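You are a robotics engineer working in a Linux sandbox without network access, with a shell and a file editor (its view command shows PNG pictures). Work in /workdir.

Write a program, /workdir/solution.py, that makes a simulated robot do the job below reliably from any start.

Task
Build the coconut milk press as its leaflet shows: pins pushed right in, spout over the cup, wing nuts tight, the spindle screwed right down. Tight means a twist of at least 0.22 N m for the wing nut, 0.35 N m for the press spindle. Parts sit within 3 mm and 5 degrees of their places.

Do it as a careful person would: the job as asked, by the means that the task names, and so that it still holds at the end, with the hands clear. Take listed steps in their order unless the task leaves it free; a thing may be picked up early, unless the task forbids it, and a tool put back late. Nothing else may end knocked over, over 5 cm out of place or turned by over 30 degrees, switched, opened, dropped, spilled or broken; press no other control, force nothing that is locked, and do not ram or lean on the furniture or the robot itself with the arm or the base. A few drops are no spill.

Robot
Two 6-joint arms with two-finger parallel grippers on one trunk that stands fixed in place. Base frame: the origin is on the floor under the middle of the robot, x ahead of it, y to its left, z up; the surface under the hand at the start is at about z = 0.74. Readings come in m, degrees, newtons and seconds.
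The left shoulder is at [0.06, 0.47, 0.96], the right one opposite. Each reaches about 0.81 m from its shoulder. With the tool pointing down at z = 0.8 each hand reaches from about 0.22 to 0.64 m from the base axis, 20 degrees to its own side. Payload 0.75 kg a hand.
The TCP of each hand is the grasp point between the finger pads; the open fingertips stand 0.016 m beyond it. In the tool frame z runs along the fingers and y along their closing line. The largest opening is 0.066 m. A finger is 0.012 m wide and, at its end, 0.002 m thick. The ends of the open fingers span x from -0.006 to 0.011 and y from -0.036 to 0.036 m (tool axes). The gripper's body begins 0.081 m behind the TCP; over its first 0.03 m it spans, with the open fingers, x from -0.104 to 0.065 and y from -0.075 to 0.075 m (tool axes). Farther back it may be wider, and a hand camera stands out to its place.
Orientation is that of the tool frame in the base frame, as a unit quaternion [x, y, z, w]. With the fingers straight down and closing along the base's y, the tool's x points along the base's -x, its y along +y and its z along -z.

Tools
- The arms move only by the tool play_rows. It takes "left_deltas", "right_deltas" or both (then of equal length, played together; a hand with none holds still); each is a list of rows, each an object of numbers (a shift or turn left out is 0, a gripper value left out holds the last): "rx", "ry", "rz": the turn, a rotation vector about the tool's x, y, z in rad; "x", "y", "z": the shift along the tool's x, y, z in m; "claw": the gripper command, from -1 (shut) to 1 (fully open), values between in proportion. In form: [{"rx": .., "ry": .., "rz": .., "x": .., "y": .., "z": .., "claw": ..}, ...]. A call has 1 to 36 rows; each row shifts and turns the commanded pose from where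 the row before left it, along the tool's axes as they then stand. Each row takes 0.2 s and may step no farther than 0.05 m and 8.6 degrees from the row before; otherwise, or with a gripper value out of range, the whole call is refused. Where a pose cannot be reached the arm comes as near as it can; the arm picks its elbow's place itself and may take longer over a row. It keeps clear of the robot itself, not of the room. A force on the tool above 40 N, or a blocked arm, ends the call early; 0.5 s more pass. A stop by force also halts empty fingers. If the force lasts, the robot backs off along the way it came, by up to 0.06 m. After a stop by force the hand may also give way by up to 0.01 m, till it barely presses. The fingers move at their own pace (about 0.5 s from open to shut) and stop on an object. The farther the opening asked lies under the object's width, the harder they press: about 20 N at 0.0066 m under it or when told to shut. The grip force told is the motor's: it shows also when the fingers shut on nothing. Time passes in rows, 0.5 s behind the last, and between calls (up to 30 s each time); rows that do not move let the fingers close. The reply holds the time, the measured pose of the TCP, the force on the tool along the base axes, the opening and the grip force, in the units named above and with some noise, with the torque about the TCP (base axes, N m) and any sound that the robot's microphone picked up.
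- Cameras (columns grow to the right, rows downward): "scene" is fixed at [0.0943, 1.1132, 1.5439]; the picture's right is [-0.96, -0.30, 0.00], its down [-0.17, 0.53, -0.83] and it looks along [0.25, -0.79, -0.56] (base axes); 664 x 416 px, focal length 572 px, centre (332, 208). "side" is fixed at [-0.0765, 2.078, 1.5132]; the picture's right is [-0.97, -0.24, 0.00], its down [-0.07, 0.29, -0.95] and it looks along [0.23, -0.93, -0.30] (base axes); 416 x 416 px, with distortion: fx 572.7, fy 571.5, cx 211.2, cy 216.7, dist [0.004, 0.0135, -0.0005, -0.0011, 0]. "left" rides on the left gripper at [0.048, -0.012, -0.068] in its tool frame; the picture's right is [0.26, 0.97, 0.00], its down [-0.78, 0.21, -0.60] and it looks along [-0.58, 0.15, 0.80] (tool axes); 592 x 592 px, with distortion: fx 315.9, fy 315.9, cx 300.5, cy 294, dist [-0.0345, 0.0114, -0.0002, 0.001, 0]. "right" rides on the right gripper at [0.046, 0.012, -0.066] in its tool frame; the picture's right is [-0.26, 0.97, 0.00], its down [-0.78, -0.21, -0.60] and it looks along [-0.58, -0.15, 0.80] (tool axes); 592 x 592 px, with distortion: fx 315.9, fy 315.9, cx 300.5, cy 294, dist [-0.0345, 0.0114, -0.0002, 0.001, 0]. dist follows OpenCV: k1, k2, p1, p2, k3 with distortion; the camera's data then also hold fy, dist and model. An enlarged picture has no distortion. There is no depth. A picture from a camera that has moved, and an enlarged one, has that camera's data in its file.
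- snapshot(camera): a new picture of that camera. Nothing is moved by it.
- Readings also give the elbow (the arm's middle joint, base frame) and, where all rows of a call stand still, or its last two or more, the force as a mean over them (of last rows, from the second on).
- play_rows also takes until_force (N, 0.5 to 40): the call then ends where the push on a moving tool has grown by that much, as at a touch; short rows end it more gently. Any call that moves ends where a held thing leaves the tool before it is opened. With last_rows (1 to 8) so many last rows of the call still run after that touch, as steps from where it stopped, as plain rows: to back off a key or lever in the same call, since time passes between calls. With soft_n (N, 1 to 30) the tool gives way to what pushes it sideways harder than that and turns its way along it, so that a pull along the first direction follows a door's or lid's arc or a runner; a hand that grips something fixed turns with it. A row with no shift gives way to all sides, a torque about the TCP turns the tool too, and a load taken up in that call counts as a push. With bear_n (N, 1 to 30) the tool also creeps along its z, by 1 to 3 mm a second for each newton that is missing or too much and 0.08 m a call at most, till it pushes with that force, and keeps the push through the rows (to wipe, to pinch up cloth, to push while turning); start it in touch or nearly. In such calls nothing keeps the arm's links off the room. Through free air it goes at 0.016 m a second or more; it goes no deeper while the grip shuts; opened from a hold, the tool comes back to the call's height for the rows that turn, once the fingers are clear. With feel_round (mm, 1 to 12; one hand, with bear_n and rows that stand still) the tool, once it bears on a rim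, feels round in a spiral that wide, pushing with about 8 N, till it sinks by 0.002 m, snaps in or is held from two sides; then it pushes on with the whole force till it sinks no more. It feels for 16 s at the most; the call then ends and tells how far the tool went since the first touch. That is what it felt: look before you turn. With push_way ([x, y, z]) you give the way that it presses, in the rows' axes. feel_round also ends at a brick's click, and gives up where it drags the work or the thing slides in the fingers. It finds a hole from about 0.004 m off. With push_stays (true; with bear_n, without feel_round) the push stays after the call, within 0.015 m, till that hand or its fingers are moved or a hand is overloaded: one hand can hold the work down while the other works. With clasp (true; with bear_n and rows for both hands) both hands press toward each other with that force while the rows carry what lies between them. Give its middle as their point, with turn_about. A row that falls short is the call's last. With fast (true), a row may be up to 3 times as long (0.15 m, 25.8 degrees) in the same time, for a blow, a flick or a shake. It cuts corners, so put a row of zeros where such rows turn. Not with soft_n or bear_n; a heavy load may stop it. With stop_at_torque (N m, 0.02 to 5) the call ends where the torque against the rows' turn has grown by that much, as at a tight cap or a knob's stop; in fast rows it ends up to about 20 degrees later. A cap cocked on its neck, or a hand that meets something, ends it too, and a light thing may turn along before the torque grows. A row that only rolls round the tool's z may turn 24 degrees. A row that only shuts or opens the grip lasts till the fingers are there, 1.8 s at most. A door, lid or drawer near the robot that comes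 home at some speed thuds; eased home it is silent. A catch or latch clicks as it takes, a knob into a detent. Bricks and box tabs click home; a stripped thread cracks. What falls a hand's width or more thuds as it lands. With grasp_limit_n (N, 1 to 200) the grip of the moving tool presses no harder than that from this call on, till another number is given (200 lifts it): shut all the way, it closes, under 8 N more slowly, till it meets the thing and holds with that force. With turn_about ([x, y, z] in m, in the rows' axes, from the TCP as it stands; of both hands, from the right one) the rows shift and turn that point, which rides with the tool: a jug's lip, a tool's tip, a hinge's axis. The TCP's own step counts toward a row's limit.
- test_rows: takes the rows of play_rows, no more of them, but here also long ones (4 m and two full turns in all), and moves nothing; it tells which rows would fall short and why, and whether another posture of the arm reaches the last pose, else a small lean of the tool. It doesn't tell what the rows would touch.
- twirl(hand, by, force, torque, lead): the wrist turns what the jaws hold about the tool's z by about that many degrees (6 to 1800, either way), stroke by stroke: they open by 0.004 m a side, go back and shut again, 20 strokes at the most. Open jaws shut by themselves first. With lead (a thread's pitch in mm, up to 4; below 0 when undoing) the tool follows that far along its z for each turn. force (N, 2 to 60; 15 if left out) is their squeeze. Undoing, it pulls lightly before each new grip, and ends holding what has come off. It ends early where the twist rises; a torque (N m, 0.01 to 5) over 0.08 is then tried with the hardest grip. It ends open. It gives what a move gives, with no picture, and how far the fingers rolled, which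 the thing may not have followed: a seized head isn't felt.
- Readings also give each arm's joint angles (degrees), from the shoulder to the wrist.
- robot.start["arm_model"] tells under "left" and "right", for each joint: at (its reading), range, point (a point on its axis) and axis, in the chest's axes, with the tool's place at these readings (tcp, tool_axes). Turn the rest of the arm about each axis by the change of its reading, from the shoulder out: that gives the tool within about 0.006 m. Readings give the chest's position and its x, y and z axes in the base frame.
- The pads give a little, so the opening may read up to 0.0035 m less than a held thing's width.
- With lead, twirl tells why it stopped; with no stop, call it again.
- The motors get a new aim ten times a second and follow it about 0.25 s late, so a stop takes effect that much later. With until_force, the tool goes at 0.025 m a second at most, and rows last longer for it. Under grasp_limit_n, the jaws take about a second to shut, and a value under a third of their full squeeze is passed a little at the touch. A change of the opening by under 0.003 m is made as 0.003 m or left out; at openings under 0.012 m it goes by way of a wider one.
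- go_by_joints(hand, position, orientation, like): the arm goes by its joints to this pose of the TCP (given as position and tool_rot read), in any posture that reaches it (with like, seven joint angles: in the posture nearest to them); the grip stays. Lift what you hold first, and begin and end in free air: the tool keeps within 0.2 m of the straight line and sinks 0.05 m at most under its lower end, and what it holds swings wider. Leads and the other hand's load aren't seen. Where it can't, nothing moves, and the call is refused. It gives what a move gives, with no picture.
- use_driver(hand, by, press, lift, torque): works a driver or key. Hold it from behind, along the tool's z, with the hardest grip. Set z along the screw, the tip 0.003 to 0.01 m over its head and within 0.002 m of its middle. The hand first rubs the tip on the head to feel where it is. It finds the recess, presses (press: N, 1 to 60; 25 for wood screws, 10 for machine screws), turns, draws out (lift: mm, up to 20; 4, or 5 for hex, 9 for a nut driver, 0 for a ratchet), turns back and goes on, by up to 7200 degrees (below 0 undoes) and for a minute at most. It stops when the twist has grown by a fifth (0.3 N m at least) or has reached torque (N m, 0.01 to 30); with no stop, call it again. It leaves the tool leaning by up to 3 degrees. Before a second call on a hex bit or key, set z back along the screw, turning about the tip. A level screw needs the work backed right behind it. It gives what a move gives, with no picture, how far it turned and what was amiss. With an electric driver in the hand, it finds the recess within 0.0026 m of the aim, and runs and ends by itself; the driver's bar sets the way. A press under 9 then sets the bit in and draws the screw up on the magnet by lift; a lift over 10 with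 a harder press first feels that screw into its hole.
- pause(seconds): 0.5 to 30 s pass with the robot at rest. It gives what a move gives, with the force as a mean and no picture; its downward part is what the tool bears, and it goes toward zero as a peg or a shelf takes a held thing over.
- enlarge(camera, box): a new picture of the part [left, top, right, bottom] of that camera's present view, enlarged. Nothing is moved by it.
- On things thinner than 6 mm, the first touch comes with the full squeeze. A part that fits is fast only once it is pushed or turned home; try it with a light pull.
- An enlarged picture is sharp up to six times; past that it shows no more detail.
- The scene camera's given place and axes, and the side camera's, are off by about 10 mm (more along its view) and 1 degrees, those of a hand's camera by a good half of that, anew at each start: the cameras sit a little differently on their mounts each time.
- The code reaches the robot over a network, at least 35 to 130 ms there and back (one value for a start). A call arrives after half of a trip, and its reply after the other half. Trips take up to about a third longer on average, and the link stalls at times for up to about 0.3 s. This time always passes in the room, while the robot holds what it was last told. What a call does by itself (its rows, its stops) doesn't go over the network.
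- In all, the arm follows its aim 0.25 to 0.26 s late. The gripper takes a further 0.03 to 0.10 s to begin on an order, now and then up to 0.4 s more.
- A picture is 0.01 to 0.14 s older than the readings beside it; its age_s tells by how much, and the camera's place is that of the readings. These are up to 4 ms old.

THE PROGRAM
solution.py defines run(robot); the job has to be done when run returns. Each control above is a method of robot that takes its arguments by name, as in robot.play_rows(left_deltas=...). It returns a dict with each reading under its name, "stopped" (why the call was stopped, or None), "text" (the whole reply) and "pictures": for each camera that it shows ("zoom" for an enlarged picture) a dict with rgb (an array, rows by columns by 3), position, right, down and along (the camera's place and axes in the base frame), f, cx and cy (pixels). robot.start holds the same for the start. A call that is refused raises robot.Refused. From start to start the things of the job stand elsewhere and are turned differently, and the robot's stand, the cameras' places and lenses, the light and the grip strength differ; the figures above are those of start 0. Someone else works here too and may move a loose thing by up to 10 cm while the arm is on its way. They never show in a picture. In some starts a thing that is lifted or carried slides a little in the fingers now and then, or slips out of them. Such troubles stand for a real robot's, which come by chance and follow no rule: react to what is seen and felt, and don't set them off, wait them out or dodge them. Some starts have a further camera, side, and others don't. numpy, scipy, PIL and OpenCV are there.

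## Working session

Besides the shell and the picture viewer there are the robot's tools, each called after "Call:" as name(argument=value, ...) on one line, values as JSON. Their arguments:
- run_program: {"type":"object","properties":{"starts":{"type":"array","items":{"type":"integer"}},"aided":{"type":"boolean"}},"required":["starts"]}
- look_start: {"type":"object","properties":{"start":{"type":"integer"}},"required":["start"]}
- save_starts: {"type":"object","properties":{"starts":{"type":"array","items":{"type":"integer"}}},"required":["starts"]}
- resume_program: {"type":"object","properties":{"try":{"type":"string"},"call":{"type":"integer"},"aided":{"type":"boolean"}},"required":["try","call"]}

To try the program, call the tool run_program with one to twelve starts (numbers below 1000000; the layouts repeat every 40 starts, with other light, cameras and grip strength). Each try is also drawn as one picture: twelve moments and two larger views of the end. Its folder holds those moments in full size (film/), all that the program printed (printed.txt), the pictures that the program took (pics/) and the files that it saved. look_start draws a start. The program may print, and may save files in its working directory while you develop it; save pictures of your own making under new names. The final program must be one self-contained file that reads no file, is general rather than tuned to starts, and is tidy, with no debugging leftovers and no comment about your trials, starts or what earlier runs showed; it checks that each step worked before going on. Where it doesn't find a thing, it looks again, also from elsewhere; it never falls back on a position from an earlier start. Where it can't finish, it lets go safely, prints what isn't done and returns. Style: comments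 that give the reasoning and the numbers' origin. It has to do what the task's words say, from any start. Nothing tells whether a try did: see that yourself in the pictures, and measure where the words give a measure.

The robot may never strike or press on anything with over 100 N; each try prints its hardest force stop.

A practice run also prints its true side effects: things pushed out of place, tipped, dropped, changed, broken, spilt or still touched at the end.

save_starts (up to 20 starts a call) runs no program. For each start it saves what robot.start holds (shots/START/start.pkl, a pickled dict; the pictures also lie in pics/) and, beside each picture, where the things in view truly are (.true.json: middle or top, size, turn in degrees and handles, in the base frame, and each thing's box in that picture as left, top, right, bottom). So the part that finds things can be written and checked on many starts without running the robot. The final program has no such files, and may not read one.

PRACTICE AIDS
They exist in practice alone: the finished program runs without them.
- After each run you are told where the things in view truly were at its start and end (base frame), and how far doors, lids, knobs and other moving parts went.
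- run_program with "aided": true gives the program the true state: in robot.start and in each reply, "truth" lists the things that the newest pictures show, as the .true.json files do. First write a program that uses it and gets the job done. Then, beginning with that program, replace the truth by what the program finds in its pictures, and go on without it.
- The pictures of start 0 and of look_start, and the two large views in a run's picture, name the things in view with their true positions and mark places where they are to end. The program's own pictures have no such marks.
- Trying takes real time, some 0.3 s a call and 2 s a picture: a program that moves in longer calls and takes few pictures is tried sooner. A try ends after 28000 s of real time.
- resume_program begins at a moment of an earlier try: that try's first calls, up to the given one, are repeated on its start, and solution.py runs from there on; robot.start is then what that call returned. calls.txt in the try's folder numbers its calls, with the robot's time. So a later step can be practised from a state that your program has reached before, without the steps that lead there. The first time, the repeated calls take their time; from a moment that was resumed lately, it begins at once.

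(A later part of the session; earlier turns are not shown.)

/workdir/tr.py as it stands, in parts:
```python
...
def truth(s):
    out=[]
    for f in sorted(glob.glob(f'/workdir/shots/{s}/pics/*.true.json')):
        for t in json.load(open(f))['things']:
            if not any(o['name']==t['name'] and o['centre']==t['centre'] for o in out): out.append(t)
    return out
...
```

```bash
cd /workdir; cat src/20_fit.py src/30_parts.py
```

```text
# ---------------------------------------------------------------- fitting shapes to pictures

class View:
    """An undistorted picture with the camera's pose C, and the things that stand in its way."""

    BINS = 8  # edge directions told apart in the coarse search

    def __init__(self, picture, C):
        self.rgb, self.C = picture["rgb"], C
        self.f, self.centre = picture["f"], np.array([picture["cx"], picture["cy"]]) - 0.5
        self.limit = np.array(self.rgb.shape[1::-1]) - 1
        self.blinds = []  # (shape, pose, margin)
        self.cache = {}

    @property
    def eye(self):
        return self.C[:3, 3]

    def project(self, points):
        p = (points - self.eye) @ self.C[:3, :3]
        depth = np.maximum(p[..., 2:], 1e-3)
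        return self.centre + self.f * p[..., :2] / depth, depth[..., 0]

    def rays(self, uv):
        uv = np.asarray(uv, float)
        return np.concatenate([(uv - self.centre) / self.f, np.ones_like(uv[..., :1])], -1) @ self.C[:3, :3].T

    def on_level(self, uv, z):
        """Where the lines of sight through these pixels meet the height z."""
        rays = self.rays(uv)
        return self.eye + rays * ((z - self.eye[2]) / np.minimum(rays[..., 2:], -1e-3))

    def sees(self, points, border=3, blinds=()):
        uv, _ = self.project(points)
        seen = ((uv > border) & (uv < self.limit - border)).all(1)
        for shape, T, margin in itertools.chain(self.blinds, blinds):
            back = inv(T)
            seen[seen] = ~shape.hides(carry(back, self.eye), carry(back, points[seen]), margin)
        return seen

    def gradients(self, level=0):
        """Colour gradients of the picture halved so many times, and the size of their noise."""
        if level not in self.cache:
            image = self.rgb.astype(np.float32)
            for _ in range(level):
                image = cv2.pyrDown(image)
            image = cv2.GaussianBlur(image, (0, 0), 0.6 if level else 0.9)
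            gx, gy = (cv2.Sobel(image, cv2.CV_32F, *d, scale=1 / 8) for d in ((1, 0), (0, 1)))
            noise = np.median(norm(gx[::5, ::5], axis=2))
            self.cache[level] = gx, gy, max(float(noise), 0.4)
        return self.cache[level]

    def responses(self, level):
        """For each edge direction a map, 0 to 1, of how clearly such an edge lies near a pixel."""
        if ("responses", level) not in self.cache:
            gx, gy, noise = self.gradients(level)
            xx, xy, yy = (np.einsum("ijk,ijk->ij", a, b) for a, b in ((gx, gx), (gx, gy), (gy, gy)))
            power = np.sqrt((xx - yy) ** 2 + 4 * xy ** 2) + 1e-6
            strength = np.sqrt(power)
            # Dividing by the surroundings' strength thins wide edges and mutes busy textures.
            clear = power / (power + (2.5 * noise + 1) ** 2 + 0.7 * cv2.blur(strength, (7, 7)) ** 2)
            c, s = (xx - yy) / power, 2 * xy / power
            maps = []
            for a in np.arange(self.BINS) * 2 * np.pi / self.BINS:
                agree = np.maximum(c * np.float32(np.cos(a)) + s * np.float32(np.sin(a)), 0)
                m = cv2.dilate(clear * agree * agree, cv2.getStructuringElement(cv2.MORPH_CROSS, (3, 3)))
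                m[[0, -1]] = m[:, [0, -1]] = 0.25  # outside the picture nothing is known
                maps.append(m)
            self.cache["responses", level] = np.array(maps)
        return self.cache["responses", level]

    def edges_across(self, uv, normals, reach, level=0):
        """Up to four edges that cross each search line: offsets (full-size pixels) and clearness."""
        gx, gy, noise = self.gradients(level)
        scale = 2 ** level
        steps = np.arange(-int(reach / scale) - 2, int(reach / scale) + 3, dtype=np.float32)
        grid = (uv[:, None] / scale + steps[:, None] * normals[:, None]).astype(np.float32)
        nx, ny = normals.T.astype(np.float32)[..., None, None]
        across = along = 0
        for side in (-1.5, 0, 1.5):
            at = grid + np.float32(side) * np.concatenate([-ny, nx], 2)
            a, b = (cv2.remap(g, at, None, cv2.INTER_LINEAR) for g in (gx, gy))
            across, along = across + (a * nx + b * ny) / 3, along + (b * nx - a * ny) / 3
        g, slant = norm(across, axis=2), norm(along, axis=2)[:, 1:-1]
        before, here, after = g[:, :-2], g[:, 1:-1], g[:, 2:]
        peak = (here > before) & (here >= after) & (slant < 0.5 * here)
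        clear = peak * here ** 2 / (here ** 2 + (3 * noise + 0.6) ** 2)
        offsets = steps[1:-1] + 0.5 * (after - before) / np.maximum(2 * here - before - after, 1e-6) * peak
        best = np.argsort(-clear, 1)[:, :4]
        return np.take_along_axis(offsets, best, 1) * scale, np.take_along_axis(clear, best, 1)


class Trace:
    """The edges of a shape at pose T as a view would show them."""

    def __init__(self, view, shape, T, blinds=(), most=500):
        points, seen = shape.edges_from(carry(inv(T), view.eye))
        points = carry(T, points)
        whole = max(seen.sum(), 1)
        seen[seen] = view.sees(points[seen], blinds=blinds)
        self.share = seen.sum() / whole
        index = np.flatnonzero(seen)
        if len(index) > most:
            index = index[np.linspace(0, len(index) - 1, most).astype(int)]
        uv, depth = view.project(points[index])
        along = view.project(points[index] + 1e-4 * shape.tangents[index] @ T[:3, :3].T)[0] - uv
        # An edge that points at the camera has no direction in the picture.
        keep = norm(along, axis=1) * depth / view.f > 0.2e-4
        self.index, self.uv, self.depth = index[keep], uv[keep], depth[keep]
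        self.points, self.normals = points[self.index], unit(along[keep] @ [[0, 1], [-1, 0]])
        self.blur = shape.blur[self.index] * view.f / self.depth
        # Pixels across the edge for each metre that the sample moves, then for each unit of pose.
        off_axis = ((self.uv - view.centre) * self.normals).sum(1) / view.f
        self.slope = np.column_stack([self.normals, -off_axis]) @ view.C[:3, :3].T * (view.f / self.depth)[:, None]
        self.J = np.hstack([self.slope, cross(self.points - carry(T, shape.middle), self.slope)])

    def __len__(self):
        return len(self.index)


class Fit:
    """A pose with its covariance (about the shape's middle), and how well the picture bears it
    out: score is the share of the expected edges that were found, share the part that was in view."""

    def __init__(self, T, cov, score=0.0, share=0.0, surprise=0.0):
        self.T, self.cov, self.score, self.share, self.surprise = T, cov, score, share, surprise

    @property
    def merit(self):
        return self.score - 0.004 * self.surprise


def assign(offsets, clear, expected, width):
    """Each sample's likeliest edge offset, and the chance that it has found its edge at all."""
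    w = clear * np.exp(-0.5 * ((offsets - expected[:, None]) / width[:, None]) ** 2)
    sharp = w ** 3 + 1e-30
    return (sharp * offsets).sum(1) / sharp.sum(1), w.max(1)


def refine(view, shape, T, prior, blinds=(), reach=6.0):
    """Pull the shape's edges onto the picture's, from T on, weighing them against the prior Fit."""
    firm = np.linalg.inv(prior.cov)
    reaches = [reach * 0.5 ** k for k in range(4) if reach * 0.5 ** k > 4] + [3.5, 2.5]
    for reach in reaches:
        trace = Trace(view, shape, T, blinds, 500 if reach < 3 else 250)
        if len(trace) < 12:
            return Fit(prior.T, prior.cov)
        offsets, clear = view.edges_across(trace.uv, trace.normals, reach + 2, int(reach > 9))
        away = change(prior.T, T, shape.middle)
        step = np.zeros(6)
        for width in (0.6 * reach, 0.45 * reach, 0.35 * reach):
            width = np.hypot(width, trace.blur)
            target, found = assign(offsets, clear, trace.J @ step, width)
            # Neighbouring samples share their errors, so they count as at most 60 of their own.
            weight = found / width ** 2 * min(1, 60 / len(trace))
            information = firm + trace.J.T @ (trace.J * weight[:, None])
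            step = np.linalg.solve(information, trace.J.T @ (weight * target) - firm @ away)
        T = nudged(T, step, carry(T, shape.middle))
    found = assign(offsets, clear, trace.J @ step, np.hypot(1.3, trace.blur))[1]
    away += step
    return Fit(T, np.linalg.inv(information), found.sum() / (len(trace) + 4), trace.share, away @ firm @ away)


def scan(view, shape, prior, blinds=(), tries=40, keep=3):
    """Coarse search: poses drawn from the prior are each slid over the picture.
    Gives the best few as (response, pose, pixels of the search grid)."""
    trace = Trace(view, shape, prior.T, blinds, 120)
    if len(trace) < 12:
        return []
    middle = carry(prior.T, shape.middle)
    arms = trace.points - middle
    basis = np.eye(6) * 1e-5
    moves = (view.project(trace.points + basis[:, None, :3] + cross(basis[:, None, 3:], arms))[0] - trace.uv) / 1e-5
    slide = moves.mean(1).T
    slide_cov = slide @ prior.cov @ slide.T
    gain = prior.cov @ slide.T @ np.linalg.inv(slide_cov)
    draws = np.random.default_rng(0).standard_normal((tries, 6)) @ np.linalg.cholesky(prior.cov).T * 1.2
    draws[0] = 0
    draws -= draws @ slide.T @ gain.T  # what is left once the slide is taken out
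    warps = np.einsum("kp,pnd->knd", draws, moves)
    width = 3 * np.sqrt(np.diag(slide_cov))
    level = int(np.clip(np.log2(max(np.sqrt((warps ** 2).mean()) / 2.5, width.max() / 24, 1)) + 0.5, 0, 3))
    scale = 2 ** level
    maps = view.responses(level)
    rows, columns = maps.shape[1:]
    bins = np.round(np.arctan2(*trace.normals.T[::-1]) / np.pi * view.BINS).astype(int) % view.BINS
    half = np.minimum(np.ceil(width / scale), 60).astype(int)
    pad = half + 2
    padded = np.pad(maps, ((0, 0), (2 * pad[1],) * 2, (2 * pad[0],) * 2), constant_values=0.25)
    windows = np.lib.stride_tricks.sliding_window_view(padded, tuple(2 * half[::-1] + 1), (1, 2))
    grid = np.stack(np.meshgrid(*(np.arange(-h, h + 1) for h in half)), -1) * scale
    far = np.einsum("ijd,de,ije->ij", grid, np.linalg.inv(slide_cov), grid)
    results = []
    for draw, warp in zip(draws, warps):
        at = np.clip(np.round((trace.uv + warp) / scale), -pad, [columns + pad[0], rows + pad[1]]).astype(int)
        at += 2 * pad - half
        response = windows[bins, at[:, 1], at[:, 0]].mean(0) - 0.004 * far
        best = np.unravel_index(response.argmax(), response.shape)
        results.append((response[best], draw + gain @ grid[best], warp + grid[best]))
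    results.sort(key=lambda r: -r[0])
    chosen = []
    for r in results:
        if len(chosen) < keep and all(np.abs(r[2] - c[2]).mean() > scale for c in chosen):
            chosen.append(r)
    return [(response, nudged(prior.T, step, middle), scale) for response, step, _ in chosen]


def locate(view, shape, priors, blinds=(), tries=40, keep=3):
    """The best fit of a shape in a view, starting from one or more prior Fits."""
    starts = [(*s, prior) for prior in priors for s in scan(view, shape, prior, blinds, tries, keep)]
    starts.sort(key=lambda s: -s[0])
    fits = [refine(view, shape, T, prior, blinds, 3.5 * scale + 1.5) for _, T, scale, prior in starts[:keep + len(priors) // 4]]
    return max(fits, key=lambda f: f.merit, default=Fit(priors[0].T, priors[0].cov))


# ---------------------------------------------------------------- the kit and the hand
# All sizes are in mm, measured by fitting these shapes to enlarged pictures of the real things.
# Each part's z points up in the finished press. The press's x points from the cup to the
# pedestal, on whose axis its origin lies.

TABLE = 0.74          # height of the table, from the job's description
BOARD = 8 * MM        # thickness of the two boards that the parts are laid out on
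POST_Y, CUP_X, PLATE, PIN_Z, RECESS_Z, PAN_FLOOR, SHOULDER_Z = 80, -94, 12, 28.2, 47.3, 13, 138


def base_shape():
    s = Shape(3)
    s.prism(rectangle(-129.3, 65.3, -101.3, 101.3), 0.7, PLATE - 0.7, edges="")
    corners = rectangle(-127.5, 63.5, -99.5, 99.5)  # axes of the plate's rounded edges
    for a, b in zip(corners, np.roll(corners, -1, 0)):
        for z in (2.5, PLATE - 2.5):
            s.outline([*a, z], [*b, z], 2.5, blur=0.2)
    s.round(52, PLATE, RECESS_Z, edges="b", blur=0.3)
    s.round(52, RECESS_Z, 56, bore=30.5, edges="tTB")
    s.outline(PLATE * Z, 56 * Z, 52)
    s.round(32, PLATE, 16, shift(CUP_X), bore=29, edges="tT")
    for y in (POST_Y, -POST_Y):
        F = shift(0, y)
        s.prism(rectangle(-16.1, 16.1, -14.3, 14.3), PLATE, 43.5, F)
        s.prism(square(14.5), 43.5, 47.4, F, edges="ts")
        s.loop(square(10.2), 47.4, F)
        s.circle(3.3, -16.1, shift(0, y, PIN_Z) @ ALONG_X)
    return s.finish()


def board_shape(holders):
    s = Shape(3)
    s.prism(rectangle(-150, 150, -125, 125), 0, 8, blur=0.3)
    if holders:
        for y in (85, 25):
            s.prism(square(15), 8, 24, shift(100, y))
            s.loop(square(10), 24, shift(100, y))
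        s.round(18, 8, 50, shift(85, -60), bore=8.9, edges="tbsT")
    return s.finish()


def cup_shape():
    s = Shape(2)
    s.round(25, 0, 4, edges="b", blur=0.2)
    s.round(26, 4, 37, bore=25.3, edges="")
    s.round(27, 37, 38, bore=25.45, edges="tT")
    s.circle(23.55, 4)
    for z in range(1, 37, 3):  # the wall widens toward the rim
        s.outline(z * Z, (z + 3) * Z, 25 + 2 * (z + 1) / 38)
    return s.finish()


def pan_shape():
    s = Shape(3)
    s.round(30, 0, 9, edges="b", blur=0.3)
    s.round(60, 9, PAN_FLOOR, edges="")
    s.round(60, PAN_FLOOR, 30, bore=57, edges="")
    s.outline(9 * Z, 30 * Z, 60)
    for r, z in ((60, 30), (57, 30), (57, PAN_FLOOR), (60, 9)):
        s.circle(r, z, arc=(-167, 167))
    for side in (1, -1):  # the spout's two walls
        s.prism(rectangle(-86, -61, side * 8.3, side * 10.8), 9, 26.8, edges="")
        for y, z in ((10.8, 26.8), (8.3, 26.8), (8.3, PAN_FLOOR), (10.8, 9)):
            s.line([-86, side * y, z], [-61, side * y, z])
        s.line([-86, side * 10.8, 9], [-86, side * 10.8, 26.8])
    s.line([-86, -8.3, PAN_FLOOR], [-86, 8.3, PAN_FLOOR])
    for a in (45, 135, 225, 315):  # the lugs that centre the basket
        s.prism(rectangle(43.6, 50.2, -4.2, 4.2), PAN_FLOOR, 19.5, turn(Z, a * DEG), edges="tb", blur=0.4)
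    return s.finish()


def basket_shape():
    s = Shape(2.5)
    s.round(42.5, 0, 65, bore=40.6, edges="tTBbs")
    return s.finish()


def plunger_shape():
    s = Shape(2)
    s.round(39, 0, 7.2, edges="tbs")
    s.round(11, 7.2, 72.7)
    s.circle(10, 74)
    return s.finish()


def post_shape():
    s = Shape(2)
    s.prism(square(8), 0, SHOULDER_Z)
    s.loop(square(8), 22.5)
    s.round(3.9, SHOULDER_Z, 164.8, edges="bs")
    s.circle(3, 166)
    for x in (8, -8):
        s.circle(3.5, x, shift(0, 0, PIN_Z - PLATE) @ ALONG_X, blur=0.4)
    return s.finish()


def pin_shape():
    """The pin's z runs from its eight-sided head to its tip."""
    s = Shape(1)
    s.prism([7.75 * level((k + 0.5) * np.pi / 4)[:2] for k in range(8)], -19.4, 0, blur=0.1)
    s.round(3, 0, 28.2, edges="s")
    s.circle(1.45, 31.2)
    s.corners.append(31.2 * Z)
    return s.finish()


def crosshead_shape():
    s = Shape(2.5)
    s.prism(rectangle(-17, 17, -96, 96), 0, 16)
    s.round(16, 16, 26, bore=9.9, edges="tbsT")
    for y in (POST_Y, -POST_Y):
        s.circle(4.6, 16, shift(0, y))
    return s.finish()


def nut_shape():
    s = Shape(1)
    s.round(8.65, 0, 12.7, bore=4.17, edges="tbsTB")
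    wing = np.array([[8.5, 4.6], [17.9, 11.1], [19.9, 20.2], [13.6, 21.9], [8.4, 14.4]])
    for side in (1, -1):
        s.prism(wing * [side, 1], -1.87, 1.87, turn(X, np.pi / 2), edges="tb", blur=0.15)
    return s.finish()


def spindle_shape():
    s = Shape(1.5)
    s.round(7.9, 2, 40.4, edges="s", blur=0.3)
    s.circle(5.4, 0)
    s.corners.append(np.zeros(3))
    s.round(12, 40.4, 86)
    bar = shift(0, 0, 77.1) @ ALONG_Y
    s.round(5, -30.7, 30.7, bar, edges="s")
    for F in (bar, bar @ turn(X, np.pi)):
        s.round(7.9, 32.2, 52.5, F, edges="sb")
        s.circle(5.9, 54.5, F, blur=0.3)
    return s.finish()


def finger_section(depth, width):
    """A finger's x range and y range (mm, tool axes) at this depth behind its tip."""
    inner = width / 2 + 0.1 * depth
    return -1.3 - 0.361 * depth, 8.95 + 0.188 * depth, inner, width / 2 + min(0.9 + 0.478 * depth, 25)


TIP = 16  # the fingertips' z in the tool frame, from the robot's description


@functools.cache
def fingers_shape(width):
    """Both fingers at an opening in whole mm, with the edges that show in their own camera."""
    s = Shape(1.5)
    for side in (1, -1):
        def corner(i, j, depth):
            section = finger_section(depth, width)
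            return [section[i], side * section[j], TIP - depth]

        def window(slope, depth):  # the three-cornered hole, on the inner face
            return [2.5 + slope * (depth - 17.5), side * finger_section(depth, width)[2], TIP - depth]

        for depths in ((0, 50), (50, 82)):
            s.hull([corner(i, j, d) for i in (0, 1) for j in (2, 3) for d in depths])
        s.round(10.7, width / 2 + 6, width / 2 + 25, shift(17, 0, -54) @ turn(X, -side * np.pi / 2), edges="")
        for i, j, depth in ((1, 3, 42), (0, 2, 60), (1, 2, 42), (0, 3, 50)):
            s.line(corner(i, j, 0), corner(i, j, depth))
        s.line(corner(0, 2, 0), corner(1, 2, 0))
        for slope, depth in ((0.19, 42), (-0.361, 60)):
            s.line(window(slope, 17.5), window(slope, depth))
    return s.finish()


def body_shape():
    """The gripper behind its fingers, and the wrist: rail, motor, camera, spare camera's case."""
    s = Shape()
    for x0, x1, y, z0, z1 in ((-25, 25, 75, -105, -81), (-32, 32, 32, -215, -81), (25, 68, 26, -100, -64),
                              (-104, -30, 25, -152, -102)):
        s.prism(rectangle(x0, x1, -y, y), z0, z1, edges="")
    return s.finish()


@functools.cache
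def hand_balls(width):
    """Balls (x, y, z, radius; m) that fill the hand at an opening in whole mm."""
    balls = []
    for depth in (1, 3.5, 6.5, 10, 14, 19, 25, 32, 41, 52, 66, 80):
        x0, x1, inner, outer = finger_section(depth, width)
        r = (outer - inner) / 2
        for x in np.linspace(x0 + r, x1 - r + 7 * (depth > 60), 4 if depth < 12 else 3):
            balls += [[x, side * (inner + r), TIP - depth, r] for side in (1, -1)]
    balls += [[x, y, -94, 15] for x in (-12, 12) for y in np.linspace(-63, 63, 7)]
    balls += [[0, 0, z, 36] for z in (-120, -145, -170, -200)]
    balls += [[54, y, -80, 17] for y in (-12, 12)] + [[35, 0, -95, 13]]
    balls += [[-78, 0, -127, 31], [-48, 0, -130, 24]]
    return np.array(balls) * MM


def part_balls(shape, most=110):
    """Balls that stand for a carried part."""
    balls = np.column_stack([shape.points, np.abs(shape.radii)])
    balls = np.unique(balls.round(4), axis=0)
    chosen, far = [0], norm(balls - balls[0], axis=1)
    while len(chosen) < most and far.max() > 2 * MM:
        chosen.append(far.argmax())
        far = np.minimum(far, norm(balls - balls[chosen[-1]], axis=1))
    return balls[chosen]


BODY = body_shape()
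```

```bash
cd /workdir; cat src/40_arm.py; cat dev/load.py dev/mock.py; cat solution.py; cat tr.py mont.py
```

```text
# ---------------------------------------------------------------- the arms
# Lengths and limits are those of robot.start["arm_model"]; its third joint is locked.

UPPER, ELBOW_SET, FORE, HAND = np.hypot(0.3, 0.06), np.arctan2(0.06, 0.3), 0.3, 0.1997
LOWEST = np.array([-175, -104, 2, -175, -105, -175]) * DEG
HIGHEST = np.array([175, 70, 178, 175, 126, 175]) * DEG
WIDEST = 0.066


def spin(a, i, j):
    """Rotation matrices that turn axis i toward axis j by the angles a."""
    R = np.zeros(np.shape(a) + (3, 3))
    R[..., 3 - i - j, 3 - i - j] = 1
    R[..., i, i] = R[..., j, j] = np.cos(a)
    R[..., j, i] = np.sin(a)
    R[..., i, j] = -R[..., j, i]
    return R


class Chain:
    """An arm at the joint angles q (one set or many): tool pose T, joint axes and points on them."""

    def __init__(self, shoulder, q):
        q = np.moveaxis(np.asarray(q, float), -1, 0)
        waist = spin(q[0], 0, 1)
        fore = waist @ spin(q[1] + q[2], 2, 0)
        rolled = fore @ spin(q[3], 0, 1)
        R = rolled @ spin(q[4], 2, 0) @ spin(q[5], 0, 1)
        self.elbow = shoulder + UPPER * (waist @ spin(q[1] + ELBOW_SET, 2, 0))[..., 2]
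        self.wrist = self.elbow + FORE * fore[..., 2]
        self.T = np.zeros(R.shape[:-2] + (4, 4))
        self.T[..., :3, :3], self.T[..., :3, 3], self.T[..., 3, 3] = R, self.wrist + HAND * R[..., 2], 1
        self.axes = np.stack([waist[..., 2], waist[..., 1], waist[..., 1], fore[..., 2], rolled[..., 1], R[..., 2]], -2)
        self.shoulder = shoulder + 0 * self.elbow
        self.points = np.stack([self.shoulder] * 2 + [self.elbow] + [self.wrist] * 3, -2)

    def jacobian(self, point):
        return np.vstack([cross(self.axes, point - self.points).T, self.axes.T])

    def load(self):
        """Gravity's torque on each joint (N m), from rough masses; it only scales fitted terms."""
        masses = ((0.8, (self.shoulder + self.elbow) / 2, 2), (0.75, (self.elbow + self.wrist) / 2, 4),
                  (0.85, self.wrist + 0.075 * self.axes[..., 5, :], 6))
        return sum(9.81 * m * (cross(c[..., None, :] - self.points, -Z) * self.axes).sum(-1) * (np.arange(6) < n)
                   for m, c, n in masses)

    def balls(self):
        """Balls that fill the upper arm and the forearm."""
        t = np.linspace(0, 1, 7)[:, None]
        links = [a[..., None, :] * (1 - t) + b[..., None, :] * t
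                 for a, b in ((self.shoulder, self.elbow), (self.elbow, self.wrist))]
        centres = np.concatenate([links[0][..., 3:6, :], links[1]], -2)
        return np.concatenate([centres, np.full(centres.shape[:-1] + (1,), 0.042)], -1)


def joints_for(shoulder, T):
    """Joint angles for tool poses, with the wrist bent either way: (..., 2, 6), NaN out of reach."""
    w = T[..., :3, 3] - HAND * T[..., :3, 2] - shoulder
    with np.errstate(invalid="ignore"):
        bend = np.arccos(((w * w).sum(-1) - UPPER ** 2 - FORE ** 2) / (2 * UPPER * FORE))
    waist = np.arctan2(w[..., 1], w[..., 0])
    lean = (np.arctan2(np.hypot(w[..., 0], w[..., 1]), w[..., 2])
            - np.arctan2(FORE * np.sin(bend), UPPER + FORE * np.cos(bend)))
    M = np.swapaxes(spin(waist, 0, 1) @ spin(lean + bend, 2, 0), -1, -2) @ T[..., :3, :3]
    return np.stack([np.stack([waist, lean - ELBOW_SET, bend + ELBOW_SET, np.arctan2(s * M[..., 1, 2], s * M[..., 0, 2]),
                               s * np.arccos(np.clip(M[..., 2, 2], -1, 1)), np.arctan2(s * M[..., 2, 1], -s * M[..., 2, 0])], -1)
                     for s in (1, -1)], -2)


def strain(q):
    """How awkward a posture is: 0 when easy, infinite when out of bounds. Near a stretched elbow
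    or a straight wrist a small move of the tool takes a large one of the joints."""
    def nearing(room, hard, soft):
        with np.errstate(invalid="ignore"):
            return np.where(room > hard * DEG, np.clip((soft * DEG - room) / ((soft - hard) * DEG), 0, 1) ** 2, np.inf)

    return (nearing(np.minimum(q - LOWEST, HIGHEST - q).min(-1), 3, 16) + 2 * nearing(q[..., 2] - ELBOW_SET, 14, 50)
            + 2 * nearing(np.abs(q[..., 4]), 8, 32))


class Trouble(Exception):
    """A step went wrong; the text says what was seen or felt."""


class Arm:
    """One arm: what its motors read, where it truly is, and how to get it somewhere exactly.

    Callers deal in true poses. The motors' readings q differ from the true joint angles by
    offsets and sag, which are calibrated from pictures. The command (aim) in turn has to lead the
    readings by each joint's friction, and by a remainder (trim) that is learnt along the way.
    """

    def __init__(self, rig, name):
        self.rig, self.name = rig, name
        self.side = 1 if name == "left" else -1
        self.shoulder = np.array([0.06, 0.47 * self.side, 0.96])
        self.offsets, self.sag = np.zeros(6), np.zeros(6)
        self.trim, self.sense = np.zeros(6), np.zeros(6)
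        self.held = None
        start = rig.robot.start
        self.read(start)
        self.aim = self.q.copy()
        self.lens = start["pictures"][name]
        camera = np.column_stack([self.lens[k] for k in ("right", "down", "along")])
        self.mount = inv(self.T) @ pose(rot(rotvec(camera)), self.lens["position"])

    def read(self, reply):
        a = np.array(reply[f"{self.name}_joint angles"])[[0, 1, 3, 4, 5, 6]] * DEG
        q = a * [-self.side, 1, 1, -self.side, 1, -self.side]
        # The angles come rounded to 0.1 degrees; the position is finer and makes up for that.
        chain = Chain(self.shoulder, q)
        J = chain.jacobian(chain.T[:3, 3])[:3]
        self.q = q + J.T @ np.linalg.solve(J @ J.T + 0.01 * np.eye(3), reply[f"{self.name}_position"] - chain.T[:3, 3])
        self.force = np.array(reply.get(f"{self.name}_mean force", reply[f"{self.name}_contact_force"]))
        self.moment = np.array(reply[f"{self.name}_moment"])
        self.width = reply[f"{self.name}_grip_width"]

    def errors(self, q):
        return self.offsets + self.sag * Chain(self.shoulder, q).load()

    def chain(self, q=None):
        q = self.q if q is None else q
        return Chain(self.shoulder, q + self.errors(q))

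    @property
    def T(self):
        return self.chain().T

    def postures(self, T):
        """Readings that would put the tool at these true poses, (..., 2, 6)."""
        q = joints_for(self.shoulder, T)
        q = q - self.errors(q)
        return wrap(q)

    def follow(self, poses, q=None):
        """Readings along true poses, going on from the posture q without a flip of the wrist."""
        q, path = self.q if q is None else q, []
        for options in self.postures(np.array(poses)):
            options = q + wrap(options - q)
            q = options[np.abs(options - q).sum(1).argmin()]
            path.append(q)

    def friction(self, q):
        """Each joint's lag behind its command, and its droop, from hysteresis loops of these arms."""
        load = Chain(self.shoulder, q).load()
        return (LAG + LAG_BY_LOAD * np.abs(load)) * DEG, DROOP * load * DEG

    def rows(self, aims):
        """Rows through these commands, split where a step is too long for one row."""
        rows = []
        for aim in aims:
            for n in range(1, 200):
                T = Chain(self.shoulder, np.linspace(self.aim, aim, n + 1)).T
                steps = [np.r_[D[:3, 3], rotvec(D)] for D in (inv(a) @ b for a, b in zip(T, T[1:]))]
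                if all(norm(s[:3]) < 0.049 and norm(s[3:]) < 8.5 * DEG for s in steps):
                    break
            rows += [dict(zip(("x", "y", "z", "rx", "ry", "rz"), map(float, s))) for s in steps]
            self.aim = aim
        return rows

    def play(self, rows, **options):
        for i in range(0, len(rows), 36):
            reply = self.rig.call("play_rows", **{f"{self.name}_deltas": rows[i:i + 36]}, **options)
            if reply["stopped"]:
                self.aim, self.sense = self.q.copy(), np.zeros(6)
                raise Trouble(f"the {self.name} arm stopped: {reply['stopped']}")

    def lead(self, path, share=0.8):
        """Commands that draw the joints along a path of readings. A little less than the whole
        friction is allowed for: falling short is easier to mend than overshooting."""
        aims, before = [], self.q
        for q, lag, droop in zip(path, *self.friction(path)):
            self.sense = np.clip(self.sense + (q - before) / (0.05 * DEG), -1, 1)
            aims.append(q + self.trim - droop + share * self.sense * lag)
            before = q
        return aims

    def run(self, path, step=0.035, swing=7.5 * DEG):
        """Go along a finely given path of readings, at most so far a row, easing in and out."""
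        path = np.vstack([self.q, path])
        if not np.isfinite(path).all() or (path < LOWEST).any() or (path > HIGHEST).any():
            raise Trouble(f"a move is out of the {self.name} arm's reach")
        T = Chain(self.shoulder, path).T
        turns = np.arccos(np.clip((np.einsum("nij,nij->n", T[1:, :3, :3], T[:-1, :3, :3]) - 1) / 2, -1, 1))
        effort = np.max([norm(np.diff(T[:, :3, 3], axis=0), axis=1) / step, turns / swing,
                         np.abs(np.diff(path, axis=0)).max(1) / (12 * DEG)], 0)
        along = np.r_[0, np.cumsum(effort + 1e-9)]
        n = int(np.ceil(along[-1] + (along[-1] > 1.5)))
        pace = np.minimum(np.minimum(np.arange(n), np.arange(n)[::-1]) + 0.5, 1)
        marks = np.cumsum(pace) / pace.sum() * along[-1]
        self.play(self.rows(self.lead(np.column_stack([np.interp(marks, along, q) for q in path.T]))))

    def line(self, T, step=0.02, about=(0, 0, 0)):
        """Move straight to a true pose; the tool's point 'about' keeps to the line."""
        A, B = self.T @ shift(*about), T @ shift(*about)
        way = change(A, B)
        n = int(norm(way[:3]) / 0.005 + norm(way[3:]) / (3 * DEG)) + 1
        self.run(self.follow([nudged(A, way * k / n) @ shift(*-np.array(about)) for k in range(1, n + 1)]), step)

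    def settle(self, T, about=(0, 0, 0), within=0.5 * MM, slack=None, tries=8):
        """In free air, creep on till the tool's point 'about' is where T puts it. An error along
        the direction 'slack' counts little. Gives the error that is left."""
        goal = self.follow([T])[0]
        for k in range(tries + 1):
            miss = change(self.T, T, about)
            if slack is not None:
                miss[:3] -= 0.7 * slack * (miss[:3] @ slack)
            left = max(norm(miss[:3]), 0.05 * norm(miss[3:]))
            if left < within or k == tries:
                return left
            error, sense = goal - self.q, self.sense
            self.trim += 0.6 * np.clip(error * (error * sense > 0), -DEG, DEG)
            self.play(self.rows(self.lead(goal[None])))

    def grip(self, width, **options):
        self.play([{"claw": float(np.clip(2 * width / WIDEST - 1, -1, 1))}], **options)

    def wait(self):
        self.play([{"x": 0.0}] * 2)


LAG = np.array([0.23, 0.0, 0.0, 0.06, 0.06, 0.1])
LAG_BY_LOAD = np.array([0, 0.1, 0.105, 0, 0, 0])
DROOP = np.array([0, 0.165, 0.15, 0.5, 0.5, 0])
# loads the solution's sources into the caller's globals (development only)
import os; os.environ['OMP_NUM_THREADS']=os.environ['OPENBLAS_NUM_THREADS']='1'
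import glob, sys
def sources(g,upto='99'):
    for f in sorted(glob.glob('/workdir/src/*.py')):
        if os.path.basename(f)[:2]<=upto: exec(compile(open(f).read(),f,'exec'),g)
    g['np'].set_printoptions(precision=2,suppress=True,linewidth=200)
def watchdog(sec):
    import threading, faulthandler
    def bark():
        print('WATCHDOG after',sec,'s'); faulthandler.dump_traceback(file=sys.stdout); sys.stdout.flush(); os._exit(3)
    t=threading.Timer(sec,bark); t.daemon=True; t.start()
# minimal stand-in robot: ideal arms, checks row limits
import load; load.sources(globals(),'40')
import sys; sys.path.append('/workdir'); from tr import start
class Mock:
    class Refused(Exception): pass
    def __init__(s,n):
        s.start=start(n); s.sh={h:np.array([.06,.47*(1 if h=='left' else -1),.96]) for h in HANDS}; s.sg={h:np.array([k,1,1,k,1,k]) for h,k in zip(HANDS,(-1,1))}
        s.q={h:np.array(s.start[h+'_joint angles'])[[0,1,3,4,5,6]]*DEG*s.sg[h] for h in HANDS}; s.w={h:.066 for h in HANDS}; s.t=0; s.calls=0
    def reply(s):
        r=dict(stopped=None,text='',time_s=s.t); s.calls+=1
        for h in HANDS:
            r[h+'_joint angles']=np.insert(s.q[h]*s.sg[h]/DEG,2,0); r[h+'_position']=Chain(s.sh[h],s.q[h]).T[:3,3]; r[h+'_contact_force']=r[h+'_moment']=np.zeros(3); r[h+'_grip_width']=s.w[h]
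        return r
    def goto(s,h,T):
        o=joints_for(s.sh[h],T); o=s.q[h]+wrap(o-s.q[h]); q=o[np.abs(o-s.q[h]).sum(1).argmin()]; assert np.isfinite(q).all(); s.q[h]=q
    def play_rows(s,**k):
        for h in HANDS:
            rows=k.get(h+'_deltas',[]); assert len(rows)<=36
            for r in rows:
                v=np.array([r.get(x,0) for x in('x','y','z','rx','ry','rz')]); assert norm(v[:3])<=.05 and norm(v[3:])<=(8.6 if v[:5].any() else 24)*DEG
                s.goto(h,Chain(s.sh[h],s.q[h]).T@pose(rot(v[3:]),v[:3])); s.t+=.2
                if 'claw' in r: s.w[h]=.033*(r['claw']+1)
        s.t+=.6; return s.reply()
    def go_by_joints(s,hand,position,orientation,like=None):
        o=np.array(orientation); s.goto(hand,pose(rot(unit(o[:3])*2*np.arctan2(norm(o[:3]),o[3])),position)); return s.reply()
    def pause(s,seconds): s.t+=seconds; return s.reply()
if __name__=='__main__':
    import runpy, os; os.chdir('/tmp'); m=Mock(0); runpy.run_path('/workdir/solution.py')['run'](m); print(m.t,m.calls)
import sys; sys.path.append('/workdir/dev')
import load, pickle; load.sources(globals(),'40')
class Rig:
    def __init__(s,robot):
        s.robot=robot; s.arms=[Arm(s,h) for h in HANDS]; s.log=[]; s.tag=None
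    def call(s,m,**a):
        r=getattr(s.robot,m)(**a)
        for arm in s.arms: arm.read(r)
        s.log.append((s.tag,[(x.aim.copy(),x.q.copy(),x.force) for x in s.arms])); s.last=r
        return r
def quat(R):
    v=rotvec(R); a=norm(v); return [*map(float,unit(v)*np.sin(a/2)),float(np.cos(a/2))]
def run(robot):
    load.watchdog(900); t0=time.time()
    rig=Rig(robot); rng=np.random.default_rng(1); res=[]
    for arm in rig.arms:
        T=frame(-Z,Y,[.33,.42*arm.side,1.05]); rig.call('go_by_joints',hand=arm.name,position=list(map(float,T[:3,3])),orientation=quat(T)); arm.aim=arm.follow([T])[0]
    roll=np.array([0,0,0,0,0,DEG])
    def step(arm,T,mode):
        goal=arm.follow([T])[0]; error,sense=goal-arm.q,arm.sense
        if mode=='C':
            A=Chain(arm.shoulder,arm.aim).T; A=moved(A,change(arm.T,T)[:3]*.9); o=joints_for(arm.shoulder,A); arm.play(arm.rows([o[np.abs(o-arm.aim).sum(1).argmin()]])); return
        arm.trim+=.6*np.clip(error*(error*sense>0),-DEG,DEG)
        a=arm.lead(goal[None])[0]
        arm.play(arm.rows([a] if mode=='A' else [a+2*roll,a-2*roll,a]))
    for arm in rig.arms:
        n=0
        for _ in range(1000):
            if n>=5: break
            p=np.array([rng.uniform(.3,.5),arm.side*rng.uniform(-.05,.3),rng.uniform(.95,1.)]); hd=heading(p-arm.shoulder)
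            T=frame(-Z+level(hd+rng.uniform(-1.4,1.4))*rng.uniform(0,1.2),level(rng.uniform(-3,3)),p)
            q=arm.postures(T)[0]
            if not strain(q)<1.5 or not strain(arm.postures(moved(T,[0,0,.06]))[0])<2: continue
            path=np.linspace(arm.q,arm.postures(moved(T,[0,0,.06]))[0],40)
            if arm.chain(path).T[:,2,3].min()<.94: continue
            n+=1; rig.tag=(arm.name,'far'); arm.run(path)
            rig.tag=(arm.name,'line'); arm.line(T)
            for m in 'BCB':
                errs=[]; rig.tag=(arm.name,'settle'+m); trim=arm.trim.copy()
                for k in range(6):
                    errs.append(norm(change(arm.T,T)[:3])*1e3); step(arm,T,m)
                errs.append(norm(change(arm.T,T)[:3])*1e3)
                res.append(errs); T=moved(T,rng.normal(size=3)*2*MM)
        arm.run(np.linspace(arm.q,arm.postures(frame(-Z,Y,[.33,.42*arm.side,1.05]))[0],40))
    pickle.dump(rig.log,open('data.pkl','wb')); res=np.array(res); np.save('res',res)
    for k in range(3): print(np.median(res[k::3],0),np.percentile(res[k::3],85,0))
import json,glob,pickle,numpy as np
def truth(s):
    out=[]
    for f in sorted(glob.glob(f'/workdir/shots/{s}/pics/*.true.json')):
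        for t in json.load(open(f))['things']:
            if not any(o['name']==t['name'] and o['centre']==t['centre'] for o in out): out.append(t)
    return out
def start(s): return pickle.load(open(f'/workdir/shots/{s}/start.pkl','rb'))
import sys, cv2, numpy as np
def mont(files, out, cols=2, rot=False, size=None, label=True):
    ims=[]
    for f in files:
        im=cv2.imread(f) if isinstance(f,str) else f
        if rot: im=np.ascontiguousarray(im[::-1,::-1])
        if size: 
            s=size/max(im.shape[:2]); im=cv2.resize(im,None,fx=s,fy=s,interpolation=cv2.INTER_AREA if s<1 else cv2.INTER_CUBIC)
        if label and isinstance(f,str):
            im=im.copy(); t=f.split('/'); t=(t[-3] if len(t)>2 else '')+'/'+t[-1]
            cv2.putText(im,t,(3,12),0,0.4,(0,255,255),1)
        ims.append(im)
    h=max(i.shape[0] for i in ims); w=max(i.shape[1] for i in ims)
    rows=(len(ims)+cols-1)//cols
    M=np.zeros((rows*h,cols*w,3),np.uint8)
    for k,i in enumerate(ims):
        M[k//cols*h:k//cols*h+i.shape[0],k%cols*w:k%cols*w+i.shape[1]]=i
    cv2.imwrite(out,M)
if __name__=="__main__":
    import argparse
    a=argparse.ArgumentParser(); a.add_argument('out'); a.add_argument('files',nargs='+'); a.add_argument('-c',type=int,default=2); a.add_argument('-r',action='store_true'); a.add_argument('-s',type=int)
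    a=a.parse_args(); mont(a.files,a.out,a.c,a.r,a.s)
```

```bash
cd /workdir; ls start0/pics runs shots | head -80; ls v | tail -20
```

```text
runs:
003_start0
004_start0
005_start0
005_start23
005_start7
006_start10
006_start4
007_start0
008_start0
009_start0
009_start10
009_start4
009_start7
010_start0
010_start7
011_start7
012_start7

shots:
0
1
10
11
12
13
14
15
16
17
18
19
2
20
21
22
23
24
25
26
27
28
29
3
30
31
32
33
34
35
36
37
38
39
4
5
6
7
8
9

start0/pics:
000_left.json
000_left.png
000_right.json
000_right.png
000_scene.json
000_scene.png
000_side.json
000_side.png
f1.png
g1.png
h1.png
h2.png
h3.png
i1.png
i2.png
i3.png
j1.png
j2.png
j3.png
j4.png
j5.png
j6.png
j7.png
```

View /workdir/start0/pics/000_scene.png

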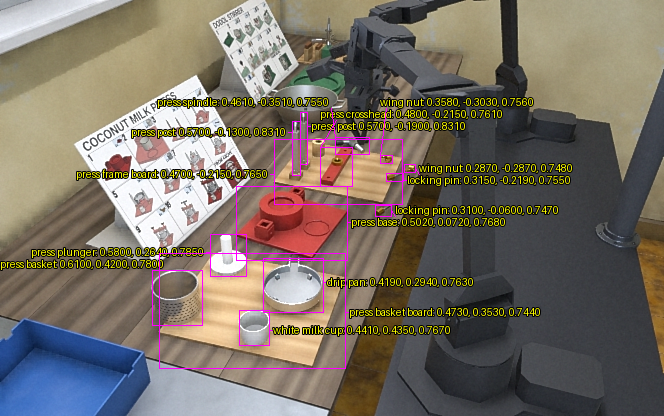

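```bash
cd /workdir; cat > /tmp/s.py <<'E'
import sys; sys.path.append('/workdir')
from tr import *
np.set_printoptions(precision=3,suppress=True,linewidth=200)
import collections
R=collections.defaultdict(list)
for s in range(40):
    t=truth(s); d=collections.defaultdict(list)
    for x in t: d[x['name']].append(x)
    c=lambda n:np.array(d[n][0]['centre'])
    fb,bb=c('press frame board'),c('press basket board'); mid=(fb+bb)/2
    R['bb-fb'].append(bb-fb); R['mid'].append(mid)
    for n in d:
        for x in d[n]: R[n].append(np.r_[np.array(x['centre'])-[mid[0],mid[1],0],x['size'],x['yaw']])
for n,v in R.items():
    v=np.array(v); print(n,len(v)); print('   min',v.min(0),'max',v.max(0))
E
python3 /tmp/s.py; python3 mont.py v/k1.png shots/1/pics/000_scene.png shots/2/pics/000_scene.png shots/3/pics/000_scene.png shots/5/pics/000_scene.png -c 2
```

```text
Traceback (most recent call last):
  File "/tmp/s.py", line 10, in <module>
    fb,bb=c('press frame board'),c('press basket board'); mid=(fb+bb)/2
                                 ~^^^^^^^^^^^^^^^^^^^^^^
  File "/tmp/s.py", line 9, in <lambda>
    c=lambda n:np.array(d[n][0]['centre'])
                        ~~~~^^^
IndexError: list index out of range
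```

View /workdir/v/k1.png

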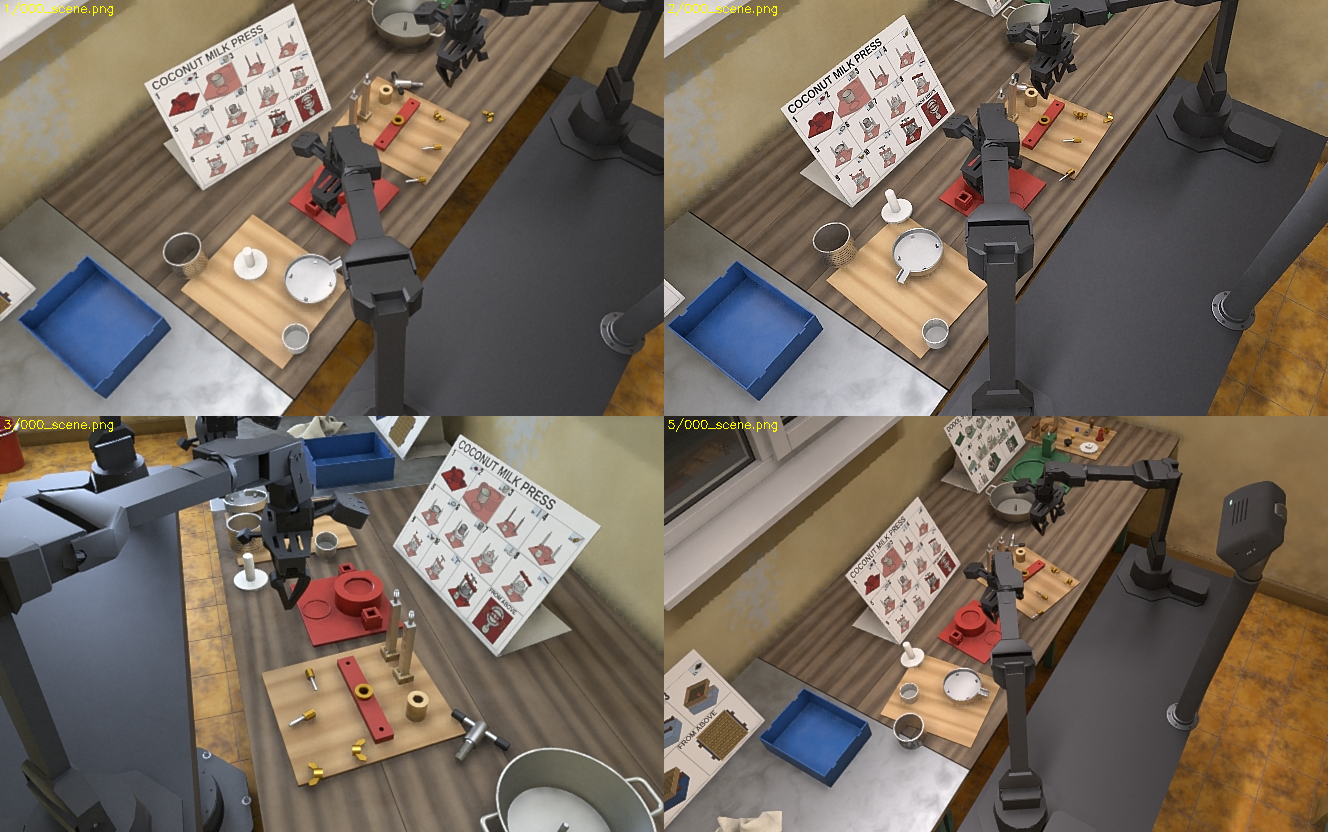

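```bash
cd /workdir; sed -i "s/^    c=lambda n/    if not d['press frame board'] or not d['press basket board']: print('skip',s); continue\n    c=lambda n/" /tmp/s.py; python3 /tmp/s.py
```

```text
skip 19
skip 21
bb-fb 38
   min [-0.045  0.558 -0.021] max [ 0.049  0.612 -0.021]
mid 38
   min [ 0.412 -0.064  0.754] max [0.524 0.14  0.754]
press base 38
   min [  -0.027   -0.037    0.768    0.204    0.196    0.056 -120.   ] max [  0.056   0.026   0.768   0.204   0.196   0.056 -76.   ]
white milk cup 38
   min [  -0.176    0.17     0.759    0.054    0.054    0.038 -171.   ] max [  0.242   0.465   0.767   0.054   0.054   0.038 161.   ]
drip pan 38
   min [  -0.135    0.202    0.758    0.12     0.146    0.03  -179.   ] max [  0.135   0.45    0.763   0.12    0.146   0.03  176.   ]
press basket 38
   min [  -0.14     0.138    0.772    0.085    0.085    0.065 -140.   ] max [  0.219   0.449   0.78    0.085   0.085   0.065 179.   ]
press plunger 38
   min [  -0.148   -0.015    0.777    0.078    0.078    0.074 -177.   ] max [  0.283   0.406   0.785   0.078   0.078   0.074 179.   ]
press post 76
   min [   0.069   -0.298    0.831    0.016    0.016    0.166 -105.   ] max [  0.122  -0.184   0.831   0.016   0.016   0.166 -82.   ]
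locking pin 76
   min [  -0.184   -0.35     0.747    0.014    0.051    0.014 -177.   ] max [ -0.047  -0.118   0.759   0.014   0.051   0.014 179.   ]
press crosshead 38
   min [  -0.015   -0.305    0.761    0.192    0.034    0.026 -105.   ] max [  0.032  -0.278   0.761   0.192   0.034   0.026 -82.   ]
wing nut 76
   min [  -0.184   -0.479    0.748    0.042    0.017    0.023 -171.   ] max [  0.024  -0.301   0.759   0.042   0.017   0.023 180.   ]
press spindle 38
   min [  -0.01    -0.434    0.752    0.11     0.024    0.086 -170.   ] max [  0.192  -0.327   0.793   0.11    0.024   0.086 177.   ]
press frame board 38
   min [  -0.025   -0.306    0.765    0.25     0.3      0.05  -105.   ] max [  0.022  -0.279   0.765   0.25    0.3     0.05  -82.   ]
press basket board 38
   min [  -0.023    0.279    0.744    0.25     0.3      0.008 -106.   ] max [  0.024   0.306   0.744   0.25    0.3     0.008 -83.   ]
press leaflet 5
   min [  0.293  -0.036   0.873   0.42    0.193   0.265 -94.   ] max [  0.358  -0.003   0.873   0.42    0.193   0.265 -89.   ]
stirrer pan 2
   min [  0.213  -0.599   0.776   0.207   0.269   0.072 -90.   ] max [  0.223  -0.599   0.776   0.207   0.269   0.072 -90.   ]
```

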